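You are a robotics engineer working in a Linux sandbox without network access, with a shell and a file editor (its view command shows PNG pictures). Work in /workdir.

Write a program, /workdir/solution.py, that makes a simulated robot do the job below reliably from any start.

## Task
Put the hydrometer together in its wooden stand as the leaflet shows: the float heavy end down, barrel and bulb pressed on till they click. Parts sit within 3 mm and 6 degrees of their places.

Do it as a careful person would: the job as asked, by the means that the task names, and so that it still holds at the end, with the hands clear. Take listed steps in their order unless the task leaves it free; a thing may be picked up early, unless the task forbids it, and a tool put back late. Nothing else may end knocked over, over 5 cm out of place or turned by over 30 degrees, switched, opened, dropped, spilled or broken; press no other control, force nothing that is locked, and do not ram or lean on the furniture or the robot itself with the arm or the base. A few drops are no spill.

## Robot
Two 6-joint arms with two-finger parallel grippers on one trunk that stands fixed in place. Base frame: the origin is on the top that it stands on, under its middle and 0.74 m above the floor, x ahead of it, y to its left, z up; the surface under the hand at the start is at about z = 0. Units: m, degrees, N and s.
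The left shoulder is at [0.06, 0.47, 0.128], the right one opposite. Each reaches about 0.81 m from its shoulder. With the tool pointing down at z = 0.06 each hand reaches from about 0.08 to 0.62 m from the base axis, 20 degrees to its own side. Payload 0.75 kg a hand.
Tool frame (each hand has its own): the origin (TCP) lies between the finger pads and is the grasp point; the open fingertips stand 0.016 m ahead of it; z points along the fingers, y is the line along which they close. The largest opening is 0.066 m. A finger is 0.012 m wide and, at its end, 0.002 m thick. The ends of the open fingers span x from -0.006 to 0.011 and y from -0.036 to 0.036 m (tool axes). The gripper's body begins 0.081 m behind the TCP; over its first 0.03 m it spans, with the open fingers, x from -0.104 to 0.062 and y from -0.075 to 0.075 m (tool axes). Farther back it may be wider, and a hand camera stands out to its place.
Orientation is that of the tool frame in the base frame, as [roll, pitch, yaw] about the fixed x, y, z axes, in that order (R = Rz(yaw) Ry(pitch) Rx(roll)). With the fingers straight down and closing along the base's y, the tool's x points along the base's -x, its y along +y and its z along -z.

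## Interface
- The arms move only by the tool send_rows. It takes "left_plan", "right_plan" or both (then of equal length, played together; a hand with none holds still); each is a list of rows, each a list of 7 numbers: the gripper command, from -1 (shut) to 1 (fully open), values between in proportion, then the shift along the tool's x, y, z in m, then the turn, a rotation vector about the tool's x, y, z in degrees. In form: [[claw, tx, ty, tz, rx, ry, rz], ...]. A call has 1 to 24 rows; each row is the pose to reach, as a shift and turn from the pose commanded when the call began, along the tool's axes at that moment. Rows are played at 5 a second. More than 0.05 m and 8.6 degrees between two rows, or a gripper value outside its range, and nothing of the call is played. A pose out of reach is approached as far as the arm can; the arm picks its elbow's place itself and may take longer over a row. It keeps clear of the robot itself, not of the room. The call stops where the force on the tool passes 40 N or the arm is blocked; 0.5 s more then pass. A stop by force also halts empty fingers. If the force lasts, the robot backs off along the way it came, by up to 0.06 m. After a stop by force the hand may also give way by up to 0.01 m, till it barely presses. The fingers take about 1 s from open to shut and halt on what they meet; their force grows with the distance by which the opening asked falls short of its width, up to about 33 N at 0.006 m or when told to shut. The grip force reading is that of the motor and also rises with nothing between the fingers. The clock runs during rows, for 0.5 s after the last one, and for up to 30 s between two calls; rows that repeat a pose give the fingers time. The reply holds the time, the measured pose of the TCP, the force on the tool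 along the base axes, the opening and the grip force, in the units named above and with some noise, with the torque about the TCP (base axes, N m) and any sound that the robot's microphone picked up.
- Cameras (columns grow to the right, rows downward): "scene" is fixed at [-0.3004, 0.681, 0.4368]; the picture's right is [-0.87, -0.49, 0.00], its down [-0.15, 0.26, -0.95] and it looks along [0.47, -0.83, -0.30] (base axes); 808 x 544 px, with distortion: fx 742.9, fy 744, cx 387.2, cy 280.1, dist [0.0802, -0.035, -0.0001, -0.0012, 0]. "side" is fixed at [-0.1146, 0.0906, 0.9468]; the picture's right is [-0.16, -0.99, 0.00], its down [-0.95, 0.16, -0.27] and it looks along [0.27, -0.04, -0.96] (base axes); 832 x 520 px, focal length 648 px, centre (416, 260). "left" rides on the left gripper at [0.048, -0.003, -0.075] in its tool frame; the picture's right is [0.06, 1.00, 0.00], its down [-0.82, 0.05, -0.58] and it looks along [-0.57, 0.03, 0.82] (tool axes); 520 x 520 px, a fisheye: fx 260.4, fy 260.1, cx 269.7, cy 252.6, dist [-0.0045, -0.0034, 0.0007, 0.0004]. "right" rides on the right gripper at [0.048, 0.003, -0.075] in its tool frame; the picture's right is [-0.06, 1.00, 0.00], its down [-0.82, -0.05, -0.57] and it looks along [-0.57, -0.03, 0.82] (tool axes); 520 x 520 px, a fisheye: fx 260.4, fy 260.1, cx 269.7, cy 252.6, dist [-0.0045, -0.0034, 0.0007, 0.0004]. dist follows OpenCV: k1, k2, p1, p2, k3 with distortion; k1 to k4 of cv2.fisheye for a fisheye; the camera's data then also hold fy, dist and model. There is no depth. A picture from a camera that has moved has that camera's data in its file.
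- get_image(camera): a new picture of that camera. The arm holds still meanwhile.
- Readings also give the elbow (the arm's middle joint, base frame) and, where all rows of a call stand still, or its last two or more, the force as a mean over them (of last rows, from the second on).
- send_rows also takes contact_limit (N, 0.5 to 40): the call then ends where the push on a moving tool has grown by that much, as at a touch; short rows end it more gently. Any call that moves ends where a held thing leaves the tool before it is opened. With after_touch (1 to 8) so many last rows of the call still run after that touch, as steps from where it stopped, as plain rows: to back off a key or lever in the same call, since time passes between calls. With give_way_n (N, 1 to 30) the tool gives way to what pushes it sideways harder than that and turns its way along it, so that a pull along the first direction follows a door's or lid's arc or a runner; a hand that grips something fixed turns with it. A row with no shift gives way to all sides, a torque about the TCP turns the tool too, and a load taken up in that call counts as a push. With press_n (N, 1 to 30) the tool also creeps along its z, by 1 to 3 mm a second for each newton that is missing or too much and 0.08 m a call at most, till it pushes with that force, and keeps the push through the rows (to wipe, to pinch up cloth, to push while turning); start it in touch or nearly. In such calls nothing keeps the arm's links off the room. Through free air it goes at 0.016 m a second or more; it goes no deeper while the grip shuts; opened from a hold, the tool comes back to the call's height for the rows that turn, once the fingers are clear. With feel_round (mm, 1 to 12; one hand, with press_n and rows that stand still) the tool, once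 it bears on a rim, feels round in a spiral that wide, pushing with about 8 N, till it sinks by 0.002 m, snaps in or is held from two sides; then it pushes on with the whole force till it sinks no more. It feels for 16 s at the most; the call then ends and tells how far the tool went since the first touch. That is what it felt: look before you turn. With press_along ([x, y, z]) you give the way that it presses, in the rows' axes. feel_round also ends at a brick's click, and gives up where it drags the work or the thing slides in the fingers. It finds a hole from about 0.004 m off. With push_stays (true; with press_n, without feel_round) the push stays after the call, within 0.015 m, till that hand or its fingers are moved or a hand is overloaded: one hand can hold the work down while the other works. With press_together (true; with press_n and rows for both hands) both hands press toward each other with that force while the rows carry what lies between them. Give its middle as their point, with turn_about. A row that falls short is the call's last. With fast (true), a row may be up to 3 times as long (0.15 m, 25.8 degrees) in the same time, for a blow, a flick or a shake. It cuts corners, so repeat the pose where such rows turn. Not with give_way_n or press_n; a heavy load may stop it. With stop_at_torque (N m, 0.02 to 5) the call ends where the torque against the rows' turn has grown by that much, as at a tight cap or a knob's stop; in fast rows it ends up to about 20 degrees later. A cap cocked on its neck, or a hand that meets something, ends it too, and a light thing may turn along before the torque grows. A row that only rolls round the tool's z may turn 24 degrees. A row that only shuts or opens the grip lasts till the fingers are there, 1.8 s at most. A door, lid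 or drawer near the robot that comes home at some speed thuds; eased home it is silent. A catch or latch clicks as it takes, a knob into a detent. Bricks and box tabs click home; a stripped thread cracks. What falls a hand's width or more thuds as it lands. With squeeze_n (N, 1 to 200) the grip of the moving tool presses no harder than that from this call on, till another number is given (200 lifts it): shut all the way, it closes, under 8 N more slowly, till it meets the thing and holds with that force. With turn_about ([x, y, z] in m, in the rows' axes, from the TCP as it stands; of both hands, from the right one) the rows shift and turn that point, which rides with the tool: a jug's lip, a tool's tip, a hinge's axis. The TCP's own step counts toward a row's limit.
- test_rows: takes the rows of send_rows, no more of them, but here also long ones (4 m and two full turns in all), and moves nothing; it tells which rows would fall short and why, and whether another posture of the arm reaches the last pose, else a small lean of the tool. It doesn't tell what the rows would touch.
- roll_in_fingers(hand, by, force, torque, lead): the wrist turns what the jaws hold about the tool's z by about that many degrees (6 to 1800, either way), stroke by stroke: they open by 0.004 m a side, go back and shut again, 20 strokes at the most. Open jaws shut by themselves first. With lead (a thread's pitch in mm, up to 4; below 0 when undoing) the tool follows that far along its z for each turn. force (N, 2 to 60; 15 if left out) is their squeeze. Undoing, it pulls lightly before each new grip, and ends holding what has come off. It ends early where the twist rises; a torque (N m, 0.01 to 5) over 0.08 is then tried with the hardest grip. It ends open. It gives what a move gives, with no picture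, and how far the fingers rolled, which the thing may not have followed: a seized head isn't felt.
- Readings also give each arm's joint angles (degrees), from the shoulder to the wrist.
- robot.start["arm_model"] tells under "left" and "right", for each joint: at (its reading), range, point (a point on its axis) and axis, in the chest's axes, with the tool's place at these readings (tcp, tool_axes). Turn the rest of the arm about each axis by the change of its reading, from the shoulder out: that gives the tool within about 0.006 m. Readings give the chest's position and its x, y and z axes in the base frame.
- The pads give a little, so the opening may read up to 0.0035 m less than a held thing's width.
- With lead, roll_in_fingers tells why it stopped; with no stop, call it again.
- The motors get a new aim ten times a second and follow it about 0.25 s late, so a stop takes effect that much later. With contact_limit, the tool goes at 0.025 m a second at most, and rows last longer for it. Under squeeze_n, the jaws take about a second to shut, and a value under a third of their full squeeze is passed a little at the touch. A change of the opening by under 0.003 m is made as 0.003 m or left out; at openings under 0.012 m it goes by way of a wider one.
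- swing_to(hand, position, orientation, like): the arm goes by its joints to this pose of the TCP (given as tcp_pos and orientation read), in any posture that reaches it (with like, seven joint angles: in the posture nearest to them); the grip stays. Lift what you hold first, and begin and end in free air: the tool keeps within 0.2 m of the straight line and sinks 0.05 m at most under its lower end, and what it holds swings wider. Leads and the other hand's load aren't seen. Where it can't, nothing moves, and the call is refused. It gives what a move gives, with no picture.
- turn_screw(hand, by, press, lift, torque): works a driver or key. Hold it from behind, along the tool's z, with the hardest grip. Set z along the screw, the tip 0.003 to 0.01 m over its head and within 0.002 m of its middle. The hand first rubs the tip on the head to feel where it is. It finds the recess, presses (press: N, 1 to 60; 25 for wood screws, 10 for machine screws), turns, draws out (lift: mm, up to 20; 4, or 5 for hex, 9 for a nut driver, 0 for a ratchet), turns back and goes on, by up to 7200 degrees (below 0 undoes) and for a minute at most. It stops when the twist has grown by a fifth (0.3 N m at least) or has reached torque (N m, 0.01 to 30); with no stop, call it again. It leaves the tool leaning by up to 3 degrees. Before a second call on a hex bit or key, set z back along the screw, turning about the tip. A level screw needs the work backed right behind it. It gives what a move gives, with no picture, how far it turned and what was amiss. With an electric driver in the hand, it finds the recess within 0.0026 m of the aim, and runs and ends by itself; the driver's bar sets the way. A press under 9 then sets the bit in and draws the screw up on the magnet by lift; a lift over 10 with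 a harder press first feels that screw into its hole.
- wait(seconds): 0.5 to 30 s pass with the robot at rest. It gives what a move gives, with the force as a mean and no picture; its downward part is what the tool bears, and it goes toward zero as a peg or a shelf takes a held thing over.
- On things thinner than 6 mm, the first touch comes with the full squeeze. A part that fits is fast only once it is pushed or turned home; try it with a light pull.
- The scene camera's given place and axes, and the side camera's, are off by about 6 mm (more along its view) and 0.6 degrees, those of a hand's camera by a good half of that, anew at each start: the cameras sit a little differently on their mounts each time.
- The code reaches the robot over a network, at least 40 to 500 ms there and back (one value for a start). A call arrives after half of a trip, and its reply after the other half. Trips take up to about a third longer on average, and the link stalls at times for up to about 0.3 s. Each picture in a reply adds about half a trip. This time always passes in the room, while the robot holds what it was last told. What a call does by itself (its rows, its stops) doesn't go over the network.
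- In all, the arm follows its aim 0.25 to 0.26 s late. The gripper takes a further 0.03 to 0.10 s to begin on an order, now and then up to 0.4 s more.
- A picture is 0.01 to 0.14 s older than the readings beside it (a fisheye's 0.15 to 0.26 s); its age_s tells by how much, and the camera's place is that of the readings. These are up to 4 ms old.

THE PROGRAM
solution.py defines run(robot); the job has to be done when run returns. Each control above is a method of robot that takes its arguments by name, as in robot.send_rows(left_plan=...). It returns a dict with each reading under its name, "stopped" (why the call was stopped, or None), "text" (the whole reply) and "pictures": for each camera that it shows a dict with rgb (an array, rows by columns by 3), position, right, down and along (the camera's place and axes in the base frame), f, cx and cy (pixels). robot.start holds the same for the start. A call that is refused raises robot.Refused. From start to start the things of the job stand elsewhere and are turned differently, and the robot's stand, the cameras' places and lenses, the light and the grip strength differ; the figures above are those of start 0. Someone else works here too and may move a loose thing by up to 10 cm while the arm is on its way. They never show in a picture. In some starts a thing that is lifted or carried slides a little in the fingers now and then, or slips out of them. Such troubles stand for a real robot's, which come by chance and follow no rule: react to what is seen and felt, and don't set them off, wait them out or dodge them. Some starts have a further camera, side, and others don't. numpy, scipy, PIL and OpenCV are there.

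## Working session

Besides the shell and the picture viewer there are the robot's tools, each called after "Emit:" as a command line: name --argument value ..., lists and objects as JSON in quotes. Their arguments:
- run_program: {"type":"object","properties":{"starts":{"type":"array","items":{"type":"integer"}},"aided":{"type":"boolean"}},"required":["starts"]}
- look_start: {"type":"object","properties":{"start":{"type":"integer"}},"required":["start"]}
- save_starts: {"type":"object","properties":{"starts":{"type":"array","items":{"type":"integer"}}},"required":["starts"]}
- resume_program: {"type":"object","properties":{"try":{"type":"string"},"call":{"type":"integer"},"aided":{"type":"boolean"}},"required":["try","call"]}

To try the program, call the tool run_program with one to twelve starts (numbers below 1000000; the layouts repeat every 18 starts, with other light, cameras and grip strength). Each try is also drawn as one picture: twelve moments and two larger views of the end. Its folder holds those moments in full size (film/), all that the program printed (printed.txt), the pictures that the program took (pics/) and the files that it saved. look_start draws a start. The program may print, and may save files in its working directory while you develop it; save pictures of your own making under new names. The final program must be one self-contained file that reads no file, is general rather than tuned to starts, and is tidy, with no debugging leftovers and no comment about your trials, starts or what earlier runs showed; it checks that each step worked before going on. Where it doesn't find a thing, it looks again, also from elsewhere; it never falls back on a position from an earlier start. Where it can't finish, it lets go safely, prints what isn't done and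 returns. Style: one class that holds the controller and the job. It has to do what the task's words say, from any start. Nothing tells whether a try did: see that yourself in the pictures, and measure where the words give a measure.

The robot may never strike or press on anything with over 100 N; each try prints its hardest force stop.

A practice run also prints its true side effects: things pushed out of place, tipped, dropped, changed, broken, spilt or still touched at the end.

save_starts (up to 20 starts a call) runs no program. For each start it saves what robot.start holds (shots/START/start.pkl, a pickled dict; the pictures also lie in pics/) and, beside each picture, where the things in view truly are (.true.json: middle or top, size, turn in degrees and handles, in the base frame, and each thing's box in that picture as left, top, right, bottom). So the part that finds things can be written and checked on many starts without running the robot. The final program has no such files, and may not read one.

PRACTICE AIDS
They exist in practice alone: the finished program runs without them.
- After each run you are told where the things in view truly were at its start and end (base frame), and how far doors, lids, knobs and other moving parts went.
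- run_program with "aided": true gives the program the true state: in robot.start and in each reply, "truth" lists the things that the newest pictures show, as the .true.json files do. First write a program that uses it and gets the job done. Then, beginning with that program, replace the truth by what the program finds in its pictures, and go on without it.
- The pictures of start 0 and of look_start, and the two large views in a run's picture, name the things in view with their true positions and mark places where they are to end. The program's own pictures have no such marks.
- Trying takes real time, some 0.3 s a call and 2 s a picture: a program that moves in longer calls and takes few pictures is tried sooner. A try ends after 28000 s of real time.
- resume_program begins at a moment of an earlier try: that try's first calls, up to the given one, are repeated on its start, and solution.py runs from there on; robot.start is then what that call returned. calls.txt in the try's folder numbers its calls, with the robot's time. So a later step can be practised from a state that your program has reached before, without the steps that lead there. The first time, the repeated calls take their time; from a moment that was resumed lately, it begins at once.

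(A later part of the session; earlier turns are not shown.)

```bash
cd /workdir; cat src/d_class.py
```

```text
# ---------------------------------------------------------------- controller and job

class Trouble(Exception):
    """A step did not go as planned."""


class Assembler:
    def __init__(self, robot):
        self.robot = robot
        self.random = np.random.default_rng(0)
        self.slots, size = {}, 0
        for name in (*SIDE, *MODELS):
            self.slots[name] = slice(size, size + (len(ARM_DOUBT) if name in SIDE else 6))
            size = self.slots[name].stop
        self.doubt = np.diag(np.r_[ARM_DOUBT, ARM_DOUBT, np.zeros(6 * len(MODELS))] ** 2)
        self.things, self.last_seen, self.done, self.heard = {}, {}, [], ''
        self.arms = {hand: Record(angles=None, error=NO_ERROR.copy(), sag=np.zeros(6), claw=1., wide=OPENING,
                                  table=TABLE_COLOUR) for hand in SIDE}
        self.read(robot.start)
        for hand, arm in self.arms.items():
            arm.aim = arm.angles.copy()
            arm.stated_mount = inverse(tool_frame(hand, arm.angles)) @ camera_frame(robot.start['pictures'][hand])

    # ------------------------------------------------------------ what is known

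    def read(self, reply):
        self.heard += reply.get('heard', '')
        for hand, arm in self.arms.items():
            sign = -SIDE[hand]
            angles = np.radians(reply[hand + '_joint angles'])[[0, 1, 3, 4, 5, 6]] * [sign, 1, 1, sign, 1, sign]
            axes = Rotation.from_euler('xyz', reply[hand + '_orientation'], degrees=True).as_matrix()
            self.note_posture(hand, angles, frame(axes, reply[hand + '_tcp_pos']))
            arm.opening, arm.squeeze = reply[hand + '_width'], reply[hand + '_finger_force']
            arm.force = np.array(reply[hand + '_contact_force'])

    def note_posture(self, hand, angles, tool):
        """Sharpens the coarse joint readings by the tool's pose, and lets the joints' play drift with the motion."""
        arm, nominal = self.arms[hand], tool_frame(hand, angles)
        scale = spread(.1, .1, .1, .04, .04, .04)
        slopes = jacobian(hand, angles) / scale[:, None]
        miss = (untwist(inverse(nominal) @ tool).reshape(2, 3) @ nominal[:3, :3].T).ravel() / scale
        angles = angles + np.linalg.solve(slopes.T @ slopes + np.eye(6) / (.06 * DEG) ** 2, slopes.T @ miss)
        if arm.angles is not None:
            kept = np.exp(-np.abs(angles - arm.angles).max() / (15 * DEG))
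            play = np.arange(len(self.doubt))[self.slots[hand]][PLAY]
            arm.error[PLAY] *= kept
            self.doubt[play] *= kept
            self.doubt[:, play] *= kept
            self.doubt[play, play] += (1 - kept ** 2) * ARM_DOUBT[PLAY] ** 2
        arm.angles = angles

    def pose(self, name, step=None):
        """Best guess of a tool's or thing's frame in the base frame, optionally after steps of the filter's state."""
        own = np.zeros(len(self.doubt))[self.slots[name]] if step is None else step[..., self.slots[name]]
        if name in SIDE:
            return tool_frame(name, self.arms[name].angles, self.arms[name].error + own)
        thing = self.things[name]
        return (self.pose(thing.carrier, step) if thing.carrier else np.eye(4)) @ thing.pose @ twist(own)

    def camera(self, hand, step=None):
        error = self.arms[hand].error + (0 if step is None else step[..., self.slots[hand]])
        return self.pose(hand, step) @ camera_mount(hand) @ twist(error[..., MOUNT])

    def expected(self, hand, name):
        """Where a camera should see a thing, how that depends on the filter's state, and its covariance."""
        steps = np.r_[[np.zeros(len(self.doubt))], np.eye(len(self.doubt)) * 1e-6]
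        poses = inverse(self.camera(hand, steps)) @ self.pose(name, steps)
        slopes = untwist(inverse(poses[0]) @ poses[1:]).T * 1e6
        return Record(pose=poses[0], slopes=slopes, doubt=slopes @ self.doubt @ slopes.T)

    def assume(self, name, pose, doubt, carrier=None):
        """Starts afresh with a thing at a pose, give or take some motion, both in its carrier's axes."""
        self.things[name] = Record(pose=pose, carrier=carrier, shape=MODELS[name])
        self.doubt[self.slots[name]] = self.doubt[:, self.slots[name]] = 0
        self.loosen(name, doubt)

    def loosen(self, name, doubt):
        """Allows for motion of a thing: about the tool's origin if it is held, else about its own foot."""
        thing = self.things[name]
        root = np.kron(np.eye(2), thing.pose[:3, :3].T)
        if thing.carrier in SIDE:
            root[:3, 3:] = root[:3, :3] @ np.cross(np.eye(3), thing.pose[:3, 3]).T
        root *= doubt
        root[5] *= name in (*FIXTURES, 'collar')
        self.doubt[self.slots[name], self.slots[name]] += root @ root.T

    def absorb(self, guess, fit):
        floor = np.eye(6) + fit.sureness @ np.diag(spread(.15, .15, .15, .1, .1, .1) ** 2)
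        sureness, pull = np.linalg.solve(floor, fit.sureness), np.linalg.solve(floor, fit.pull)
        gain = self.doubt @ guess.slopes.T @ np.linalg.inv(np.eye(6) + sureness @ guess.doubt)
        step = gain @ pull
        self.doubt -= gain @ sureness @ guess.slopes @ self.doubt
        self.doubt = (self.doubt + self.doubt.T) / 2
        for hand, arm in self.arms.items():
            arm.error += step[self.slots[hand]]
        for name, thing in self.things.items():
            thing.pose = thing.pose @ twist(step[self.slots[name]])

    def held(self, hand):
        return next((name for name, thing in self.things.items() if thing.carrier == hand), None)

    # ------------------------------------------------------------ seeing

    def take_view(self, hand):
        arm = self.arms[hand]
        picture = self.robot.get_image(camera=hand)['pictures'][hand]
        self.note_posture(hand, arm.angles, camera_frame(picture) @ inverse(arm.stated_mount))
        rgb = picture['rgb'].astype(np.float32)
        rays = sight_lines(picture, np.dstack(np.meshgrid(*map(np.arange, rgb.shape[1::-1])))[::4, ::4])
        camera = self.camera(hand)
        ground = self.hit(camera, rays, 0)
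        inside = ((ground[..., :2] > WORKPLACE[0]) & (ground[..., :2] < WORKPLACE[1])).all(-1)
        colours = cv2.blur(rgb, (5, 5))[::4, ::4][inside & (rays[..., Z] > .6)]
        colours = colours[colours.min(1) > 30]
        greenness = colours[:, 1] ** 2 / (colours[:, 0] * colours[:, 2])
        if len(colours) > 200:
            arm.table = np.median(colours[greenness > .9 * np.percentile(greenness, 90)], 0)
        view = Record(hand=hand, picture=picture, image=(rgb * (TABLE_COLOUR / arm.table)).astype(np.float32))
        if not self.held(hand) and arm.opening > .03:
            self.fit_fingers(view)
        rim = cv2.resize(rays[..., Z], rgb.shape[1::-1]) < np.cos(60 * DEG)
        view.hidden = rim | finger_mask(picture, self.expected(hand, hand).pose, arm.opening)
        view.inside = cv2.resize(np.uint8(inside), rgb.shape[1::-1]) > 0
        view.paints = np.where(view.hidden, np.uint8(UNSEEN), paints_of(view.image))
        return view

    @staticmethod
    def hit(camera, rays, height):
        """Where sight lines meet a level plane."""
        rays = rays @ camera[:3, :3].T
        return camera[:3, 3] + rays * ((height - camera[Z, 3]) / np.minimum(rays[..., Z], -1e-3))[..., None]

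    def fit_fingers(self, view):
        guess, opening = self.expected(view.hand, view.hand), self.arms[view.hand].opening
        reaches = (24, 16, 10, 5, 3, 2) if guess.doubt[X, X] > (1.5 * MM) ** 2 else (3, 2)
        fit = self.fit(view, guess, guess.pose, lambda pose: finger_outline(view.picture, pose, opening), reaches)
        if fit.support > .6:
            self.absorb(guess, fit)

    def others(self, view, name):
        """Drawings of all that may hide a thing."""
        back, clear = inverse(self.camera(view.hand)), (name, 'barrel') if name == 'float' else (name,)
        return [drawing(view.picture, thing.shape, back @ self.pose(other))
                for other, thing in self.things.items() if other not in clear]

    def visible_edges(self, view, name, pose, others):
        shape = self.things[name].shape
        edges = outline(view.picture, shape, pose)
        labels = render(view.hidden, others + [drawing(view.picture, shape, pose)])
        inside, outside = (lookup(labels, edges.pixels + edges.normals * gap) for gap in (-1.4, 2))
        edges.shown = (inside == shape.label + edges.paints) & (outside != UNSEEN) & (outside % 16 != edges.paints)
        edges.deep = lookup(labels, edges.pixels - edges.normals * 5.5) == inside
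        edges.covered = (inside > 0) & (inside // 16 != shape.label // 16) | (outside == UNSEEN)
        edges.bare = lookup(labels, edges.pixels + edges.normals * 6) == 0
        return edges

    @staticmethod
    def fit(view, guess, pose, edges_at, reaches=(4, 3, 2, 1.5)):
        """Pulls an outline onto the picture's edges, held back by the guess."""
        result = Record(pose=pose, support=0, amount=0, strain=0)
        for index, reach in enumerate(reaches):
            if index % 2 == 0:
                edges = edges_at(result.pose)
            if edges.weights.sum() < 4:
                return Record(pose=pose, support=0, amount=0, strain=0)
            pixels, slopes = pixel_slopes(view.picture, result.pose, edges.points)
            offsets, strengths = find_edges(view.image, pixels, edges.normals, edges.paints, reach)
            rows = np.einsum('nk,nkj->nj', edges.normals, slopes)
            step = untwist(inverse(guess.pose) @ result.pose)
            targets = offsets + rows @ step
            for width in (1, .5, .35):
                misses = targets - rows @ step
                weights = edges.weights * np.clip((strengths - 3) / 10, 0, 1) / (1 + (misses / width / reach) ** 2) ** 2
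                levers = weights[:, None] * (rows - weights @ rows / (weights.sum() + 1 / EDGE_BIAS ** 2))
                result.sureness, result.pull = levers.T @ rows, levers.T @ targets
                force = np.linalg.solve(np.eye(6) + result.sureness @ guess.doubt, result.pull)
                step = guess.doubt @ force
            telling = edges.weights * np.where(edges.paints == GLASS, .15, 1)
            result.pose, result.strain, result.amount = guess.pose @ twist(step), step @ force, telling.sum()
            result.support = telling @ ((strengths > 5) / (1 + np.abs(targets - rows @ step) ** 3)) / result.amount
        return result

    def search(self, view, guess, edges, count=400):
        """The pose, among those that the guess allows, whose outline best parts the right paints from the rest."""
        edges = subset(edges, edges.shown & (edges.paints != GLASS))
        if edges.weights.sum() < 4:
            return guess.pose, 0
        edges = subset(edges, self.random.choice(len(edges.weights), 60, p=edges.weights / edges.weights.sum()))
        gaps = np.where(edges.deep & (np.arange(60) % 2 == 0), 5, 1.8)[:, None] * edges.normals
        distances = length(apply(guess.pose, edges.points))[:, None]
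        probes = np.concatenate([sight_lines(view.picture, edges.pixels + sign * gaps) * distances for sign in (-1, 1)])
        probes = apply(inverse(guess.pose), probes)
        paints = np.where(edges.paints == OCHRE, YELLOW, edges.paints)
        sizes, axes = np.linalg.eigh(guess.doubt)
        best = np.zeros(6)
        for scale in (1.2, .4, .15):
            draws = best + self.random.normal(size=(count, 6)) * scale * (np.arange(count) > 0)[:, None]
            poses = guess.pose @ twist(draws @ (axes * np.sqrt(np.abs(sizes))).T)
            inside, outside = np.split(lookup(view.paints, project(view.picture, apply(poses, probes))), 2, 1)
            seen = (inside != UNSEEN) & (outside != UNSEEN)
            right = (inside == paints).astype(int) - (outside == paints)
            scores = (right * seen).sum(1) / np.maximum(seen.sum(1), 45)
            winner = np.argmax(scores - .004 * (draws ** 2).sum(1))
            best = draws[winner]
        return poses[winner], scores[winner]

    def match(self, view, name, others, guess, reaches=(4, 3, 2, 1.5)):
        """Fits a thing near a guess. None if too little of it should be in sight."""
        edges = self.visible_edges(view, name, guess.pose, others)
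        if edges.weights @ edges.shown < max(8, .3 * edges.weights @ edges.covered):
            return None

        def edges_at(pose):
            found = self.visible_edges(view, name, pose, others)
            return subset(found, found.shown)

        slopes = pixel_slopes(view.picture, guess.pose, edges.points[edges.shown])[1]
        sway = np.sqrt(np.einsum('nki,ij,nkj->n', slopes, guess.doubt, slopes).mean())
        starts = [guess.pose, self.search(view, guess, edges)[0]] if sway > 1.5 else [guess.pose]
        fits = [self.fit(view, guess, start, edges_at, reaches) for start in starts]
        return max(fits, key=lambda fit: fit.support - .003 * fit.strain)

    def held_shape(self, name):
        thing, shape = self.things[name], MODELS[name]
        if name in SOFT:
            arm = self.arms[thing.carrier]
            return squashed(shape, thing.pose[Y, :3], min(1, (arm.opening + PAD_GIVE * arm.squeeze) / STEPS[name].width))
        return Record(**{**vars(shape), 'meshes': [WHOLE_FLOAT]}) if name == 'float' else shape

    def track(self, view, name):
        """True if the thing is seen where it is expected, False if it is missed there, None if that is hidden."""
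        thing, others = self.things[name], self.others(view, name)
        if thing.carrier in SIDE:
            thing.shape = self.held_shape(name)
        elif thing.carrier and name == 'float':
            view = Record(**{**vars(view), 'image': view.image * THROUGH_GLASS})
        for second_try in (False, True):
            guess = self.expected(view.hand, name)
            fit = self.match(view, name, others, guess)
            if fit is None:
                return None
            self.trace(view, name, fit)
            if second_try or not thing.carrier or fit.support > .6 and fit.strain < 15:
                break
            self.loosen(name, SLIDE if thing.carrier in SIDE else WOBBLE)
        if fit.support > .5 and fit.strain < 40:
            self.absorb(guess, fit)
            return True
        return False

    def patches(self, view, name):
        """Sight lines to the patches of a thing's paint that have about its size, the likeliest first."""
        sign, camera = SIGNS[name], self.camera(view.hand)
        mask = np.uint8((view.paints == MODELS[name].paint) & view.inside)
        groups = cv2.connectedComponents(cv2.dilate(mask, np.ones((5, 5))))[1]
        counts, *sums = (np.bincount(groups[rows, columns], weights, 1) for weights in (None, columns, rows))
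        rays = sight_lines(view.picture, np.transpose(sums)[counts > 0] / counts[counts > 0, None])
        reaches = length(self.hit(camera, rays, sign.mark[0, Z]) - camera[:3, 3])
        misfits = np.abs(np.log(counts[counts > 0] * (reaches / view.picture['f']) ** 2 / sign.area))
< truncated lines 263-293 >
... is in sight, it has its paint, and it is not a drawing on white paper."""
        edges = self.visible_edges(view, name, fit.pose, others)
        fit.share = (edges.weights @ edges.shown) / (edges.weights @ (edges.shown | edges.covered) + 1)
        painted = subset(edges, edges.shown & (edges.paints == MODELS[name].paint))
        fit.filled = (lookup(view.paints, painted.pixels - painted.normals * 2) == painted.paints).sum() / (len(painted.paints) + 1)
        around = lookup(view.paints, edges.pixels + edges.normals * 6)[edges.shown & edges.bare]
        fit.paper = (around == WHITE).sum() / (len(around) + 15)
        return fit.amount > 14 and fit.strain < 25 and fit.share > .7 and fit.paper < (.08 if name in FIXTURES else .3) and fit.filled > (.4 if name not in ('barrel', 'float') else -1)

    def detect(self, view, name):
        """Looks for a thing anywhere in the picture. If it is not there, what was believed before stands."""
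        before = dict(self.things), self.doubt.copy()
        others, trials, finds = self.others(view, name), [], []
        for pose, wobble in self.trial_poses(view, name):
            guess = self.suppose(view, name, pose, wobble)
            edges = self.visible_edges(view, name, guess.pose, others)
            trials.append((self.search(view, guess, edges, 150)[1] - .01 * wobble, pose, wobble))
        for score, pose, wobble in sorted(trials, key=lambda trial: -trial[0])[:6]:
            fit = self.match(view, name, others, self.suppose(view, name, pose, wobble), (6, 4, 3, 2, 1.5, 1.5))
            if fit and fit.amount:
                fit.merit, fit.trial, fit.score = fit.support - .008 * wobble - .002 * fit.strain, (pose, wobble), score
                fit.ok = self.convincing(view, name, fit, others)
                self.trace(view, name, fit)
                if fit.ok and fit.merit > (.8 if name in FIXTURES else .65):
                    finds.append((fit.merit, fit, pose, wobble))
        self.things, self.doubt = before
        if finds:
            _, fit, pose, wobble = max(finds, key=lambda find: find[0])
            self.suppose(view, name, pose, wobble)
            self.absorb(self.expected(view.hand, name), fit)
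        return bool(finds)

    def locate_leaflet(self, views):
        """Finds the leaflet, if it stands in front where the arms pass, as a sloping white sheet in all views."""
        best = np.array([.35, 0, -90 * DEG])
        for scale in (1, .3, .1):
            draws = best + self.random.uniform(-1, 1, (2000, 3)) * scale * (.13, .3, 45 * DEG)
            poses = shift(draws[:, X], draws[:, Y], 0) @ turn(Z, draws[:, 2])
            on, off = (np.hstack([lookup(view.paints, project(view.picture, apply(inverse(view.camera) @ poses, probes)))
                                  for view in views]) for probes in (ON_SHEET, OFF_SHEET))
            sheets = (on == WHITE).sum(1) - 3 * (on == TABLE).sum(1)
            winner = np.argmax(sheets - 3 * (off == WHITE).sum(1) + (off == TABLE).sum(1))
            best = draws[winner]
        print_colour = 0
        for view in views:
            labels = render(view.hidden, [drawing(view.picture, MODELS['leaflet'], inverse(view.camera) @ poses[winner])])
            print_colour += ((labels % 16 == WHITE) & (view.paints == RED)).sum()
        if sheets[winner] > 0 and print_colour > 100:
            self.assume('leaflet', poses[winner], np.zeros(6))

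    def trace(self, *a):
        pass

    def look(self, hand, wanted=()):
        """Takes a picture and tracks all that is known. Wanted things that are not where they were are sought."""
        view, seen = self.take_view(hand), {}
        for name in (*FIXTURES, *PARTS):
            seen[name] = self.track(view, name) if name in self.things else False
            if seen[name] is False and name in wanted:
                seen[name] = self.detect(view, name)
        view.seen, view.camera = seen, self.camera(hand)
        return view

    # ------------------------------------------------------------ planning

    def angles_for(self, hand, tool):
        """The joint readings at which the tool truly has these poses."""
        angles = ideal_angles(hand, tool)
        for _ in range(3):
            slip = inverse(tool_frame(hand, angles, self.arms[hand].error)) @ tool_frame(hand, angles)
            angles = ideal_angles(hand, tool @ slip)
        return angles

    def obstacles(self, hand, ignore=()):
        solids = ROOM + MAST + ARM_FEET
        for name, thing in self.things.items():
            if name not in ignore and thing.carrier != hand:
                solids += placed(self.pose(name), MODELS[name].solids)
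        other, = set(SIDE) - {hand}
        frames = joint_frames(other, self.parking(other))
        return solids + placed(frames[2], [drum(55, -50, 350)]) + placed(frames[5], [box(210, 170, -250, 20, -35)])

    def cargo_balls(self, name, grip):
        balls = []
        for solid in placed(grip, MODELS[name].solids):
            radius, half = solid.half
            size = min(radius, half)
            ring = np.r_[circle(radius - size)[::6], [(0, 0)]] if radius > size else np.zeros((1, 2))
            spots = np.array([(*xy, z) for xy in ring for z in np.linspace(size - half, half - size, int(half / size) + 1)])
            balls += [(*spot, size) for spot in apply(solid.pose, spots)]
        return np.array(balls)

    def clearance(self, hand, angles, opening, solids, cargo=np.zeros((0, 4)), finger_solids=None):
        """Least gap between the arm and anything else. The fingers need less room than the rest."""
        _, shoulder, elbow, _, _, tool = joint_frames(hand, angles, self.arms[hand].error)
        links = ((tool, HAND_BALLS), (elbow, FOREARM_BALLS), (shoulder, UPPER_ARM_BALLS))
        centres = np.concatenate([apply(pose, balls[:, :3]) for pose, balls in links], -2)
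        gaps = [distance(solids, centres) - np.concatenate([balls[:, 3] for _, balls in links]) - 4 * MM]
        tips = np.r_[finger_balls(opening), cargo]
        gaps.append(distance(solids if finger_solids is None else finger_solids, apply(tool, tips[:, :3])) - tips[:, 3])
        outer = np.r_[HAND_BALLS[HAND_BALLS[:, X] != 0], tips[::6]]
        for link, solid in ((shoulder, drum(45, 0, 320)), (elbow, drum(22, 0, 270))):
            own = distance([solid], apply(inverse(link) @ tool, outer[:, :3])) - outer[:, 3]
            gaps.append(np.where(own > 0, np.inf, own))
        return np.concatenate(gaps, -1).min(-1)

    def room_at(self, hand, tools, *surroundings, **options):
        """Joint readings for tool poses, and the clearance there: minus infinity where the arm cannot go."""
        angles = self.angles_for(hand, tools)
        usable = joint_room(hand, angles) > 0
        gaps = np.full(usable.shape, -np.inf)
        if usable.any():
            gaps[usable] = self.clearance(hand, angles[usable], *surroundings, **options)
        return angles, gaps

    def spaced(self, hand, start, end, step=.03):
        """Postures from start (left out) to end, close enough together to be rows."""
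        tools = tool_frame(hand, np.linspace(start, end, 13))
        moves = untwist(inverse(tools[:-1]) @ tools[1:])
        count = 12 * max(length(moves[:, :3]).max() / step, length(moves[:, 3:]).max() / (step * 240 * DEG))
        return np.linspace(start, end, int(count) + 2)[1:]

    def route(self, hand, goal):
        """Postures to pass through on the way to a goal, well clear of everything."""
        arm, solids, name = self.arms[hand], self.obstacles(hand), self.held(hand)
        cargo = self.cargo_balls(name, self.things[name].pose) if name else np.zeros((0, 4))
        ends = np.array([arm.angles, goal])
        end_gaps = self.clearance(hand, ends, arm.opening, solids, cargo)
        end_tools = tool_frame(hand, ends, arm.error)

        def free(start, end):
            path = self.spaced(hand, start, end, .015)
            gone = length(tool_frame(hand, path, arm.error)[:, None, :3, 3] - end_tools[:, :3, 3])
            needed = np.minimum((end_gaps - 2 * MM + .15 * gone).min(1), 20 * MM)
            return (self.clearance(hand, path, arm.opening, solids, cargo) > needed).all()

        if free(*ends):
            return [goal]
        offsets = self.random.normal(size=(150, 1, 3)) * .04 + np.linspace(.02, .22, 150)[:, None, None] * (0, 0, 1)
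        vias = self.angles_for(hand, shift(*np.moveaxis(offsets, -1, 0)) @ end_tools).reshape(-1, 6)
        blend = self.random.random((len(vias), 1))
        vias = np.r_[vias, vias * blend + self.random.permutation(vias) * (1 - blend)]
        vias = vias[joint_room(hand, vias) > 0]
        vias = vias[self.clearance(hand, vias, arm.opening, solids, cargo) > 22 * MM]
        costs = [length((vias - end) * (3, 3, 2, 1, 1, .4)) for end in ends]
        for via in vias[np.argsort(costs[0] + costs[1])[:25]]:
            if free(ends[0], via) and free(via, goal):
                return [via, goal]
        exits = [[via for via in vias[np.argsort(cost)[:60:2]] if free(end, via)][::3] for end, cost in zip(ends, costs)]
        for first in exits[0]:
            for second in exits[1]:
                if free(first, second):
                    return [first, second, goal]
        raise Trouble('there is no free way for the %s arm' % hand)

    # ------------------------------------------------------------ moving

    def play(self, hand, aims, **options):
        """Sends joint aims as rows. False if the arm was stopped or fell short."""
        arm = self.arms[hand]
        for first in range(0, len(aims), 24):
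            batch = aims[first:first + 24]
            moves = untwist(inverse(tool_frame(hand, arm.aim)) @ tool_frame(hand, batch))
            rows = np.c_[np.full(len(batch), arm.claw), moves[:, :3], moves[:, 3:] / DEG].tolist()
            reply = self.robot.send_rows(**{hand + '_plan': rows}, **options)
            self.read(reply)
            if reply['stopped'] or any('out of reach' in key for key in reply):
                arm.aim = arm.angles.copy()
                return False
            arm.aim = batch[-1]
        return True

    def follow(self, hand, path, **options):
        """Leads each joint by its sag and friction so that it comes to rest on the path's end, and learns the sag."""
        arm = self.arms[hand]
        before, wanted = arm.angles, path[-1] - arm.angles
        lead = np.where(np.abs(wanted) > .04 * DEG, arm.sag + np.sign(wanted) * FRICTION, arm.aim - arm.angles - wanted)
        if not self.play(hand, np.r_[path, path[-1:]] + lead, **options):
            raise Trouble('the %s arm was held up' % hand)
        lag, moved = arm.aim - arm.angles, arm.angles - before
        arm.sag += .6 * (np.abs(moved) > .2 * DEG) * (lag - np.sign(moved) * FRICTION - arm.sag)
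        arm.sag = np.clip(arm.sag, lag - FRICTION, lag + FRICTION)

    def travel(self, hand, goal):
        for via in self.route(hand, goal):
            self.follow(hand, self.spaced(hand, self.arms[hand].angles, via))

    def glide(self, hand, tool, step=.008, **options):
        """Moves the tool along a straight line."""
        start = self.pose(hand)
        move = untwist(inverse(start) @ tool)
        count = int(max(length(move[:3]) / step, length(move[3:]) / (3 * DEG))) + 1
        path = self.angles_for(hand, start @ twist(np.linspace(0, 1, count + 1)[1:, None] * move))
        if joint_room(hand, path).min() < -.9 * DEG:
            raise Trouble('the %s arm cannot reach that far' % hand)
        self.follow(hand, path, **options)

    def nudge(self, hand, move):
        """A short shift of the aim, which is the steadiest way to place the tool."""
        shares = np.r_[np.linspace(0, 1, int(length(move) / (4 * MM)) + 2)[1:], 1]
        aims = ideal_angles(hand, shift(*np.outer(move, shares)) @ tool_frame(hand, self.arms[hand].aim))
        if not self.play(hand, aims):
            raise Trouble('the %s arm was held up' % hand)

    def swing(self, hand, angles):
        """A move by the joints, which also makes the robot's own aim known."""
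        arm, tool, sign = self.arms[hand], tool_frame(hand, angles), -SIDE[hand]
        like = np.insert(angles * [sign, 1, 1, sign, 1, sign], 2, 0) / DEG
        orientation = Rotation.from_matrix(tool[:3, :3]).as_euler('xyz', degrees=True)
        self.read(self.robot.swing_to(hand=hand, position=tool[:3, 3].tolist(), orientation=orientation.tolist(),
                                      like=like.tolist()))
        arm.aim, arm.sag = angles, np.zeros(6)

    def set_opening(self, hand, opening, **options):
        arm = self.arms[hand]
        arm.claw = float(np.clip(2 * opening / OPENING - 1, -1, 1))
        for _ in range(5):
            before = arm.opening
            self.play(hand, np.array([arm.aim] * 2), **options)
            if min(abs(arm.opening - before), abs(arm.opening - opening) / 10) < .3 * MM:
                break

    @staticmethod
    def parking(hand):
        return ideal_angles(hand, shift(.33, .43 * SIDE[hand], .3) @ pointing(0, 0))

    def wake(self):
        """Lifts both hands above the leaflet and takes them to their own sides."""
        for hand, arm in self.arms.items():
            parking = self.parking(hand)
            for goal in (np.r_[arm.angles[0], parking[1:5], arm.angles[5]], parking):
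                self.follow(hand, self.spaced(hand, arm.angles, goal))
            self.swing(hand, parking)

    def view_spot(self, hands, spot, reach, lean, azimuth=None):
        """Takes a hand to where its camera has a spot in sight, and returns that hand."""
        grid = np.meshgrid(np.arange(0, 360, 15) * DEG, np.arange(-20, 70, 10) * DEG, reach * np.array([.8, 1, 1.3]))
        azimuths, leans, reaches = (values.ravel() for values in grid)
        tools = shift(*spot) @ pointing(azimuths, leans) @ shift(0, 0, -reaches)
        choices = []
        for hand in hands:
            angles, gaps = self.room_at(hand, tools, OPENING, self.obstacles(hand) + [HEADROOM])
            costs = (np.abs(leans - lean) + 2 * np.abs(np.log(reaches / reach)) + np.where(gaps > 20 * MM, 0, np.inf)
                     + .05 * length(angles - self.arms[hand].angles))
            if azimuth is not None:
                costs += 1 - np.cos(azimuths - azimuth)
            choices.append((costs.min(), hand, angles[costs.argmin()]))
        cost, hand, angles = min(choices, key=lambda choice: choice[0])
        if cost == np.inf:
            raise Trouble('no camera can be brought there')
        self.engage(hand)
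        self.travel(hand, angles)
        if self.arms[hand].claw < 1 and not self.held(hand):
            self.set_opening(hand, OPENING)
        return hand

    def engage(self, hand):
        other, = set(SIDE) - {hand}
        if length(self.arms[other].angles - self.parking(other)) > 10 * DEG:
            self.travel(other, self.parking(other))
```

```bash
cd /workdir; cat src/c_vision.py; cat dev/t3.py dev/t4.py dev/build.py dev/ed.py
```

```text
# ---------------------------------------------------------------- pictures

TABLE_COLOUR = np.array([103., 120., 106.])
CONTRAST = np.zeros((PLAIN + 1, 3), np.float32)
CONTRAST[[WOOD, WHITE, DARK, RED]] = (1, -.5, -.2), (.5, -.4, .5), (-.2, -.4, -.2), (1, -1, 0)
CONTRAST[[YELLOW, OCHRE, BLUE, GREEN]] = (.6, .1, -.5), (.1, -.1, -.7), (-.7, -.4, .5), (-.6, .2, -.4)
UNSEEN = 255
EDGE_BIAS, THROUGH_GLASS = .5, 2.5


def camera_frame(picture):
    left, _, right = np.linalg.svd(np.array([picture['right'], picture['down'], picture['along']]).T)
    return frame(left @ right, picture['position'])


def lens_radius(picture, angle):
    square = np.minimum(angle * angle, 2)
    k = picture['dist']
    return angle * (1 + square * (k[0] + square * (k[1] + square * (k[2] + square * k[3]))))


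def project(picture, points):
    radius = length(points[..., :2]) + 1e-12
    scale = lens_radius(picture, np.arctan2(radius, points[..., Z])) / radius
    return points[..., :2] * scale[..., None] * (picture['f'], picture['fy']) + (picture['cx'], picture['cy'])


def sight_lines(picture, pixels):
    flat = (pixels - np.array([picture['cx'], picture['cy']])) / (picture['f'], picture['fy'])
    angle = radius = length(flat)[..., None] + 1e-9
    for _ in range(3):
        angle = angle + radius - lens_radius(picture, angle)
    return np.concatenate([flat / radius * np.sin(angle), np.cos(angle)], -1)


def lookup(labels, pixels):
    column, row = np.moveaxis(np.rint(pixels).astype(int), -1, 0)
    height, width = labels.shape
    inside = (column > 1) & (row > 1) & (column < width - 2) & (row < height - 2)
    return np.where(inside, labels[row * inside, column * inside], UNSEEN)


def paints_of(image):
    """The paint that each pixel shows, in an image balanced to the colour of the table."""
    smooth = cv2.GaussianBlur(image, (0, 0), .9) + 1
    red, blue = np.log(smooth[..., 0] / smooth[..., 1]), np.log(smooth[..., 2] / smooth[..., 1])
    paints = np.full(red.shape, OTHER, np.uint8)
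    paints[(red + blue < -.14) & (red < -.04) & (blue > -.3)] = TABLE
    paints[(red + blue >= -.14) & (red > -.09) & (red < .12) & (blue < .1) & (smooth[..., 1] > 85)] = WHITE
    paints[(red > .14) & (blue < -.22)] = WOOD
    paints[(red > .05) & (blue < -.4 - .7 * red)] = YELLOW
    paints[(red > .55) & (blue > -.4)] = RED
    paints[(blue > .15) & (red < -.1)] = BLUE
    paints[(red < -.4) & (blue < -.15)] = GREEN
    paints[smooth.max(-1) < 52] = DARK
    return paints


def facets(mesh, pose):
    """Corners, centres and visibility of a mesh's facets, in camera axes."""
    this = apply(pose, mesh.points)
    following = np.roll(this, -1, 1)
    centres = (this[:-1] + this[1:] + following[:-1] + following[1:]) / 4
    facing = (np.cross(following[:-1] - this[1:], following[1:] - this[:-1]) * centres).sum(-1) < 0
    return this, following, centres, facing


def drawing(picture, shape, pose):
    """Pixel corners, distances and labels of the facets that face the camera."""
    corners, depths, labels = [], [], []
    for mesh in shape.meshes:
        this, _, centres, facing = facets(mesh, pose)
        facing &= unit(centres)[..., Z] > .3
        a = np.rint(project(picture, this) * 16).astype(np.int32)
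        b = np.roll(a, -1, 1)
        corners.append(np.stack([a[:-1], b[:-1], b[1:], a[1:]], 2)[facing])
        beneath = shape.paint in (WOOD, WHITE) and mesh is shape.meshes[0]
        depths.append(length(centres)[facing] + beneath)
        labels.append(shape.label + mesh.paints[np.nonzero(facing)[0]])
    return [np.concatenate(column) for column in (corners, depths, labels)]


def render(hidden, drawings):
    corners, depths, labels = (np.concatenate(column) for column in zip(*drawings))
    canvas = np.zeros(hidden.shape, np.uint8)
    order = np.argsort(-depths)
    for quad, value in zip(corners[order], labels[order].tolist()):
        cv2.fillConvexPoly(canvas, quad, value, cv2.LINE_8, 4)
    canvas[hidden] = UNSEEN
    return canvas


def edge_points(picture, pose, starts, ends, inner, paints):
    """Points spaced along edges given in camera axes, with the outward normal of each in the picture."""
    span = length(project(picture, ends) - project(picture, starts)) / 3
    counts = np.where(span > .02, np.clip(np.ceil(span), 1, 40), 0).astype(int)
    edge = np.repeat(np.arange(len(counts)), counts)
    share = (np.arange(len(edge)) - np.repeat(np.cumsum(counts) - counts, counts) + .5) / counts[edge]
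    points = starts[edge] + (ends - starts)[edge] * share[:, None]
    pixels = project(picture, points)
    normals = unit(project(picture, points + (ends - starts)[edge] * .01) - pixels)[:, ::-1] * (1, -1)
    inward = project(picture, points + (inner[edge] - points) * .01) - pixels
    normals *= -np.sign((inward * normals).sum(1))[:, None]
    return Record(points=apply(inverse(pose), points), pixels=pixels, normals=normals, paints=paints[edge],
                  weights=np.minimum(span[edge] / counts[edge], 1))


def outline(picture, shape, pose):
    """Points on a thing's silhouette and on the borders between its paints."""
    edges = []
    for mesh in shape.meshes:
        this, following, centres, facing = facets(mesh, pose)
        paints = np.broadcast_to(mesh.paints[:, None], facing.shape)
        shown = np.pad(paints * facing, ((1, 1), (0, 0)))
        below, above = ((shown[1:-1] != beside) & (beside != BLUE) for beside in (shown[:-2], shown[2:]))
        for border, starts, ends in ((below, this[:-1], following[:-1]), (above, this[1:], following[1:]),
                                     (~np.roll(facing, 1, 1), this[:-1], this[1:]),
                                     (~np.roll(facing, -1, 1), following[:-1], following[1:])):
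            border = border & facing & (paints != PLAIN)
            edges.append((starts[border], ends[border], centres[border], paints[border]))
    return edge_points(picture, pose, *(np.concatenate(column) for column in zip(*edges)))


def subset(edges, chosen):
    return Record(**{key: value[chosen] for key, value in vars(edges).items()})


def finger_corners(opening):
    return np.array([(FINGER_OUTLINE + (0, opening / 2, 0)) * (1, side, 1) for side in (-1, 1)])


def finger_outline(picture, pose, opening):
    corners = apply(pose, finger_corners(opening))
    inner = np.repeat(corners[:, [0, 2, 4]].mean(1), 4, 0)
    return edge_points(picture, pose, corners[:, :-1].reshape(-1, 3), corners[:, 1:].reshape(-1, 3), inner,
                       np.full(8, DARK))


def finger_mask(picture, pose, opening):
    height, width = picture['rgb'].shape[:2]
    mask = np.zeros((height, width), np.uint8)
    for corners, far in zip(apply(pose, finger_corners(opening)), (-1000, 1000)):
        line = project(picture, np.linspace(corners[:-1], corners[1:], 8, axis=1).reshape(-1, 3))
        foot = line[-1] + 300 * unit(line[-1] - line[-2])
        shape = np.r_[[(far, line[0, 1] - 8), line[0] - (0, 8)], line[2:], [foot, (far, foot[1])]]
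        cv2.fillPoly(mask, [np.rint(shape).astype(np.int32)], 1)
    mask[int(.86 * height):] = 1
    return cv2.dilate(mask, np.ones((5, 5))) > 0


def find_edges(image, pixels, normals, paints, reach):
    """Offset along each normal of the nearest clear step from the given paint to anything else, and its strength."""
    steps = np.arange(-reach - 2.5, reach + 2.6, .5)
    across = normals[:, None, None, ::-1] * (1, -1) * np.array([-1, 0, 1])[:, None]
    spots = (pixels[:, None, None] + normals[:, None, None] * steps[:, None, None] + across).astype(np.float32)
    spots = spots.reshape(len(pixels), -1, 2)
    colours = cv2.remap(image, spots[..., 0], spots[..., 1], cv2.INTER_LINEAR, borderMode=cv2.BORDER_REPLICATE)
    profile = colours.reshape(len(pixels), len(steps), 3, 3).mean(2)
    change = (profile[:, :-4] + profile[:, 1:-3] - profile[:, 3:-1] - profile[:, 4:]) / 2
    slope = np.where(paints[:, None] == GLASS, np.minimum(length(change), 7 + .05 * length(change)),
                     (change * CONTRAST[paints][:, None]).sum(-1))
    before, at, after, steps = slope[:, :-2], slope[:, 1:-1], slope[:, 2:], steps[3:-3]
    peaks = (at >= before) & (at > after)
    best = np.argmax(peaks * np.minimum(at, 25 + .1 * at) * np.exp(-.5 * (steps / reach) ** 2), 1)
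    before, at, after, peaks = (values[np.arange(len(best)), best] for values in (before, at, after, peaks))
    return steps[best] + peaks * .25 * (before - after) / np.minimum(before - 2 * at + after, -1e-6), at * peaks


def pixel_slopes(picture, pose, points):
    """Pixels of a thing's points, and how they move when the thing moves along and about its own axes."""
    pixels = project(picture, apply(pose, points))
    moved = project(picture, apply(pose @ twist(np.eye(6) * 1e-6), points))
    return pixels, np.moveaxis(moved - pixels, 0, -1) * 1e6


import pickle, time, traceback, functools
np.set_printoptions(precision=1, suppress=True, linewidth=200)
TRUE = {'nozzle': 'rubber nozzle', 'collar': 'yellow collar', 'float': 'striped float', 'barrel': 'clear barrel', 'bulb': 'red rubber bulb',
        'leaflet': 'leaflet', 'short rack': 'drying rack', 'long rack': 'long drying rack'}
MID = dict(nozzle=.0295, barrel=.0675, collar=.007, float=.0475, bulb=.036)
LOG = open('log.txt', 'w', buffering=1)


def log(*a, **k):
    print(*a, file=LOG, **k)


class Recorder:
    def __init__(self, robot):
        self.robot, self.start, self.Refused, self.calls = robot, robot.start, robot.Refused, 0
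        self.truth = {t['name']: t for t in robot.start.get('truth') or []}
        self.time, self.fresh = 0, {}

    def __getattr__(self, name):
        def call(**k):
            r = getattr(self.robot, name)(**k)
            self.calls += 1
            self.time = r.get('time', self.time)
            if name == 'get_image': self.fresh = {t['name']: t for t in r.get('truth') or []}
            self.truth.update({t['name']: t for t in r.get('truth') or []})
            odd = [(a, b) for a, b in r.items() if 'allow a turn' not in a and not a.startswith(('left_', 'right_', 'chest', 'text', 'truth', 'pictures', 'stopped', 'time', 'taken', 'stops so'))]
            if r.get('stopped') or odd:
                log('  !! call', self.calls, 't', self.time, r.get('stopped'), odd)
            return r
        return call


class Debug(Assembler):
    count, depth, views, fits = 0, 0, [], {}

    def trace(self, view, name, fit):
        self.fits[name] = '%.2f/%.0f' % (fit.support, fit.strain)

    def look(self, hand, wanted=()):
        self.fits = {}
        before = pickle.dumps((self.things, self.arms, self.doubt, self.done))
        v = super().look(hand, wanted); R = self.robot; self.count += 1
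        im = cv2.resize((255 * (v.picture['rgb'][:, :, ::-1] / 255.) ** .7).astype(np.uint8), None, fx=2, fy=2, interpolation=cv2.INTER_CUBIC)
        for n in self.things:
            if n == 'leaflet': continue
            e = self.visible_edges(v, n, self.expected(hand, n).pose, self.others(v, n))
            for u in e.pixels[e.shown]: cv2.circle(im, tuple(int(a * 16) for a in (u + .5) * 2 - .5), 14, (255, 0, 255) if v.seen[n] else (0, 0, 255), -1, shift=4)
        cv2.imwrite('look%02d.jpg' % self.count, im, [cv2.IMWRITE_JPEG_QUALITY, 85])
        pickle.dump(dict(before=before, hand=hand, wanted=wanted, picture=v.picture, truth=R.fresh), open('look%02d.pkl' % self.count, 'wb'))
        s = ' '.join((n[0] + 'r' if 'rack' in n else n[:3]) + {True: '+', False: '-'}[s] + (self.fits.get(n, '') if n in PARTS else '') for n, s in v.seen.items() if s is not None and (n in self.things or n in wanted))
        n = self.held(hand); extra = ''
        if n and TRUE[n] in R.fresh:
            t = R.fresh[TRUE[n]]; T = self.pose(n); host = STEPS[n].host
            err = apply(T, np.array([[0, 0, MID[n]]]))[0] - t['centre']
            if host in MID and TRUE[host] in R.fresh and host in self.things:
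                err = err - (apply(self.pose(host), np.array([[0, 0, MID[host]]]))[0] - R.fresh[TRUE[host]]['centre'])
                extra = ' htilt %.1f/%.1f' % (np.degrees(np.arccos(min(1, self.pose(host)[2, 2]))), R.fresh[TRUE[host]]['tilt'])
            extra = ' err %s tilt %.1f/%.1f' % (err / MM, np.degrees(np.arccos(T[2, 2])), t['tilt']) + extra
        log('  ' * self.depth + 'L%d c%d %s %s%s' % (self.count, R.calls, hand[0], s, extra))
        return v

    def nudge(self, hand, move):
        super().nudge(hand, move)
        n = self.held(hand)
        if n and (self.in_enter or self.in_plumb):
            seat = self.seated(n, STEPS[n].entry if self.in_enter else STEPS[n].seat)
            if self.in_plumb: seat = shift(*seat[:3, 3])
            out = (inverse(seat) @ self.camera(hand))[:2, 3]
            foot = self.foot(n, seat @ turn(Z, np.arctan2(out[1], out[0]))) / MM
            if foot[2] < 3 or self.in_plumb and foot[2] < 52: log('  ' * self.depth + '. foot', n, foot, 'F %.1f' % self.arms[hand].force[2])

    def leaning(self):
        m = super().leaning(); t = self.robot.truth
        log('  ' * self.depth + 'lean', m / MM, *([np.array(t[TRUE[n]]['centre']) / MM for n in ('nozzle', 'bulb')] if t else []))
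        return m

    def play(self, hand, aims, **options):
        ok = super().play(hand, aims, **options)
        n = self.held(hand)
        if self.in_press: log('  ' * self.depth + '. tool', self.pose(hand)[:3, 3] / MM, 'foot', self.foot(n, self.seated(n, STEPS[n].seat)) / MM if n else '', 'F', self.arms[hand].force, 'w %.1f' % (self.arms[hand].opening / MM))
        return ok

    def choose_grip(self, name, pose, *a, **k):
        c = super().choose_grip(name, pose, *a, **k)
        if c.cost < np.inf:
            T = pose @ c.grip
            log('  ' * self.depth + 'grip', name, a, c.hand, 'c%.1f lean %.0f az %.0f open %.0f at' % (c.cost, np.degrees(np.arccos(-c.grip[2, 2])), np.degrees(np.arctan2(T[1, 2], T[0, 2])), c.opening / MM), pose[:3, 3] / MM)
        else: log('  ' * self.depth + 'grip', name, a, 'NONE', pose[:3, 3] / MM)
        return c

    in_enter = in_press = in_plumb = False


def traced(name):
    plain = getattr(Debug, name)

    def method(self, *a, **k):
        log('  ' * self.depth + '> %s %s c%d t%.0f' % (name, ' '.join(x for x in a if isinstance(x, str)), self.robot.calls, self.robot.time))
        self.depth += 1; setattr(self, 'in_' + name, True)
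        try:
            return plain(self, *a, **k)
        except Trouble as t:
            if not getattr(t, 'told', 0): log('  ' * self.depth + 'TROUBLE', t, 'c%d' % self.robot.calls); t.told = 1
            raise
        finally:
            self.depth -= 1; setattr(self, 'in_' + name, False)
    setattr(Debug, name, method)


for _name in 'survey find pick set_down insert enter press confirm recover straighten plumb inspect shove tap drag'.split():
    if hasattr(Debug, _name): traced(_name)


def run(robot):
    R = Recorder(robot); A = Debug(R); t = time.process_time()
    try:
        A.work()
    except Exception:
        traceback.print_exc(); traceback.print_exc(file=LOG)
    log('END calls', R.calls, 'time', R.time, 'looks', A.count, 'cpu %.0f' % (time.process_time() - t), A.done)


def restore(robot, folder, n):
    d = pickle.load(open('/workdir/runs/%s/look%02d.pkl' % (folder, n), 'rb'))
    start = robot.start
    R = Recorder(robot); R.start = pickle.load(open('/workdir/shots/0/start.pkl', 'rb'))
    A = Debug(R); A.things, A.arms, A.doubt, A.done = pickle.loads(d['before'])
    return A, d['hand']
"""build.py [tail.py ...]: concatenates src parts (+ dev tails) into solution.py and dev/core.py"""
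import sys,glob
core=''.join(open(f).read() for f in sorted(glob.glob('/workdir/src/?_*.py')))
open('/workdir/dev/core.py','w').write(core)
open('/workdir/solution.py','w').write(core+''.join(open('/workdir/dev/'+f).read() for f in sys.argv[1:]))
A_,B,C,D,E='/workdir/src/a_geometry.py','/workdir/src/b_shapes.py','/workdir/src/c_vision.py','/workdir/src/d_class.py','/workdir/src/e_job.py'
def sub(f,a,b):
    s=open(f).read(); assert s.count(a)==1,(f,s.count(a),a); open(f,'w').write(s.replace(a,b))
def between(f,a,b,new):
    s=open(f).read(); assert s.count(a)==1,(f,s.count(a),a); i=s.index(a); j=s.index(b,i+1) if b else len(s); open(f,'w').write(s[:i]+new+s[j:])
```

```bash
cd /workdir; sed -n 258,296p src/d_class.py; echo '{"from": ["023_start139", 48], "trials": [[12,-0.5,0],[12,-0.5,0],[12,-0.5,0],[15,-0.5,0],[15,-0.5,0],[8,-0.5,0],[8,-0.5,0]]}' > dev/cfg.json; python dev/build.py t3.py t4.py t5.py; grep -n "L48" runs/023_start139/log.txt
```

```text
        counts, *sums = (np.bincount(groups[rows, columns], weights, 1) for weights in (None, columns, rows))
        rays = sight_lines(view.picture, np.transpose(sums)[counts > 0] / counts[counts > 0, None])
        reaches = length(self.hit(camera, rays, sign.mark[0, Z]) - camera[:3, 3])
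        misfits = np.abs(np.log(counts[counts > 0] * (reaches / view.picture['f']) ** 2 / sign.area))
        likely = (misfits < (2.5 if name in RACKS else 1.3)) & (reaches < (.48 if name in PARTS else .58))
        return rays[likely][np.argsort(misfits[likely])[:6]]

    def suppose(self, view, name, pose, wobble):
        """Enters a thing at a trial pose. The guess is pinned to the sight line through its patch."""
        sign = SIGNS[name]
        self.assume(name, pose, spread(80, 80, 0 if name in FIXTURES else 1.5 + wobble / 5, wobble, wobble, 15))
        guess = self.expected(view.hand, name)
        slopes = pixel_slopes(view.picture, guess.pose, sign.mark)[1][0]
        leeway = view.picture['f'] * (.25 * np.sqrt(sign.area) + 2 * MM) / length(apply(guess.pose, sign.mark)[0])
        shared = guess.doubt @ slopes.T
        guess.doubt = guess.doubt - shared @ np.linalg.solve(slopes @ shared + np.eye(2) * leeway ** 2, shared.T)
        return guess

    def trial_poses(self, view, name):
        sign, camera = SIGNS[name], self.camera(view.hand)
        plates = [solid for other in FIXTURES if other in self.things and other != name
                  for solid in placed(self.pose(other), MODELS[other].solids)]
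        for ray in self.patches(view, name):
            for rest in sign.rests:
                for pose in rest.poses:
                    mark = apply(pose, sign.mark)[0]
                    low, high = (shift(*self.hit(camera, ray, floor + mark[Z]) - mark) @ pose for floor in (0, 8 * MM))
                    gap = distance(plates, np.r_[low[:2, 3], 0])
                    if gap > 0 or rest.wobble > 5:
                        yield low, rest.wobble
                    if gap < 8 * MM and rest.wobble < 5 and name in PARTS:
                        yield high, rest.wobble

    def convincing(self, view, name, fit, others):
        """Most of the thing is in sight, it has its paint, and it is not a drawing on white paper."""
        edges = self.visible_edges(view, name, fit.pose, others)
        fit.share = (edges.weights @ edges.shown) / (edges.weights @ (edges.shown | edges.covered) + 1)
        painted = subset(edges, edges.shown & (edges.paints == MODELS[name].paint))
111:  L48 c246 r sr+ bar+0.84/0 flo+0.63/1 bul+0.74/0 err [0.6 0.5 0.5] tilt 0.5/1.0 htilt 0.3/0.0
```

Emit:
resume_program --try "023_start139" --call 245 --aided true

```text
start 139: the program ran to its end; ended at 520 s after 147 calls; force stops 0; side effects: hy bulb is still touched; picture: runs/024_start139/film.png
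truly, at the start (base frame, m): rubber nozzle middle [0.205, 0.164, 0.03], turned -171.0 degrees; yellow collar middle [0.264, -0.206, 0.013], turned -37.0 degrees; striped float middle [0.218, -0.151, 0.056], turned -90.0 degrees; clear barrel middle [0.062, 0.277, 0.076], turned -58.0 degrees; red rubber bulb middle [0.115, -0.174, 0.023], turned -126.0 degrees; leaflet middle [0.444, 0.143, 0.133], turned -107.0 degrees; long drying rack middle [0.218, -0.236, 0.02], turned -90.0 degrees; drying rack middle [0.086, 0.239, 0.025], turned -58.0 degrees
truly, at the end (base frame, m): rubber nozzle middle [0.18, 0.02, 0.04], turned -152.0 degrees; yellow collar middle [0.179, 0.019, 0.064], turned -80.0 degrees; striped float middle [0.182, 0.02, 0.117], turned -121.0 degrees; clear barrel middle [0.18, 0.019, 0.125], turned 41.0 degrees; red rubber bulb middle [0.182, 0.014, 0.243], turned -97.0 degrees; leaflet middle [0.444, 0.143, 0.133], turned -107.0 degrees; long drying rack middle [0.218, -0.235, 0.02], turned -90.0 degrees; drying rack middle [0.086, 0.24, 0.025], turned -58.0 degrees
```

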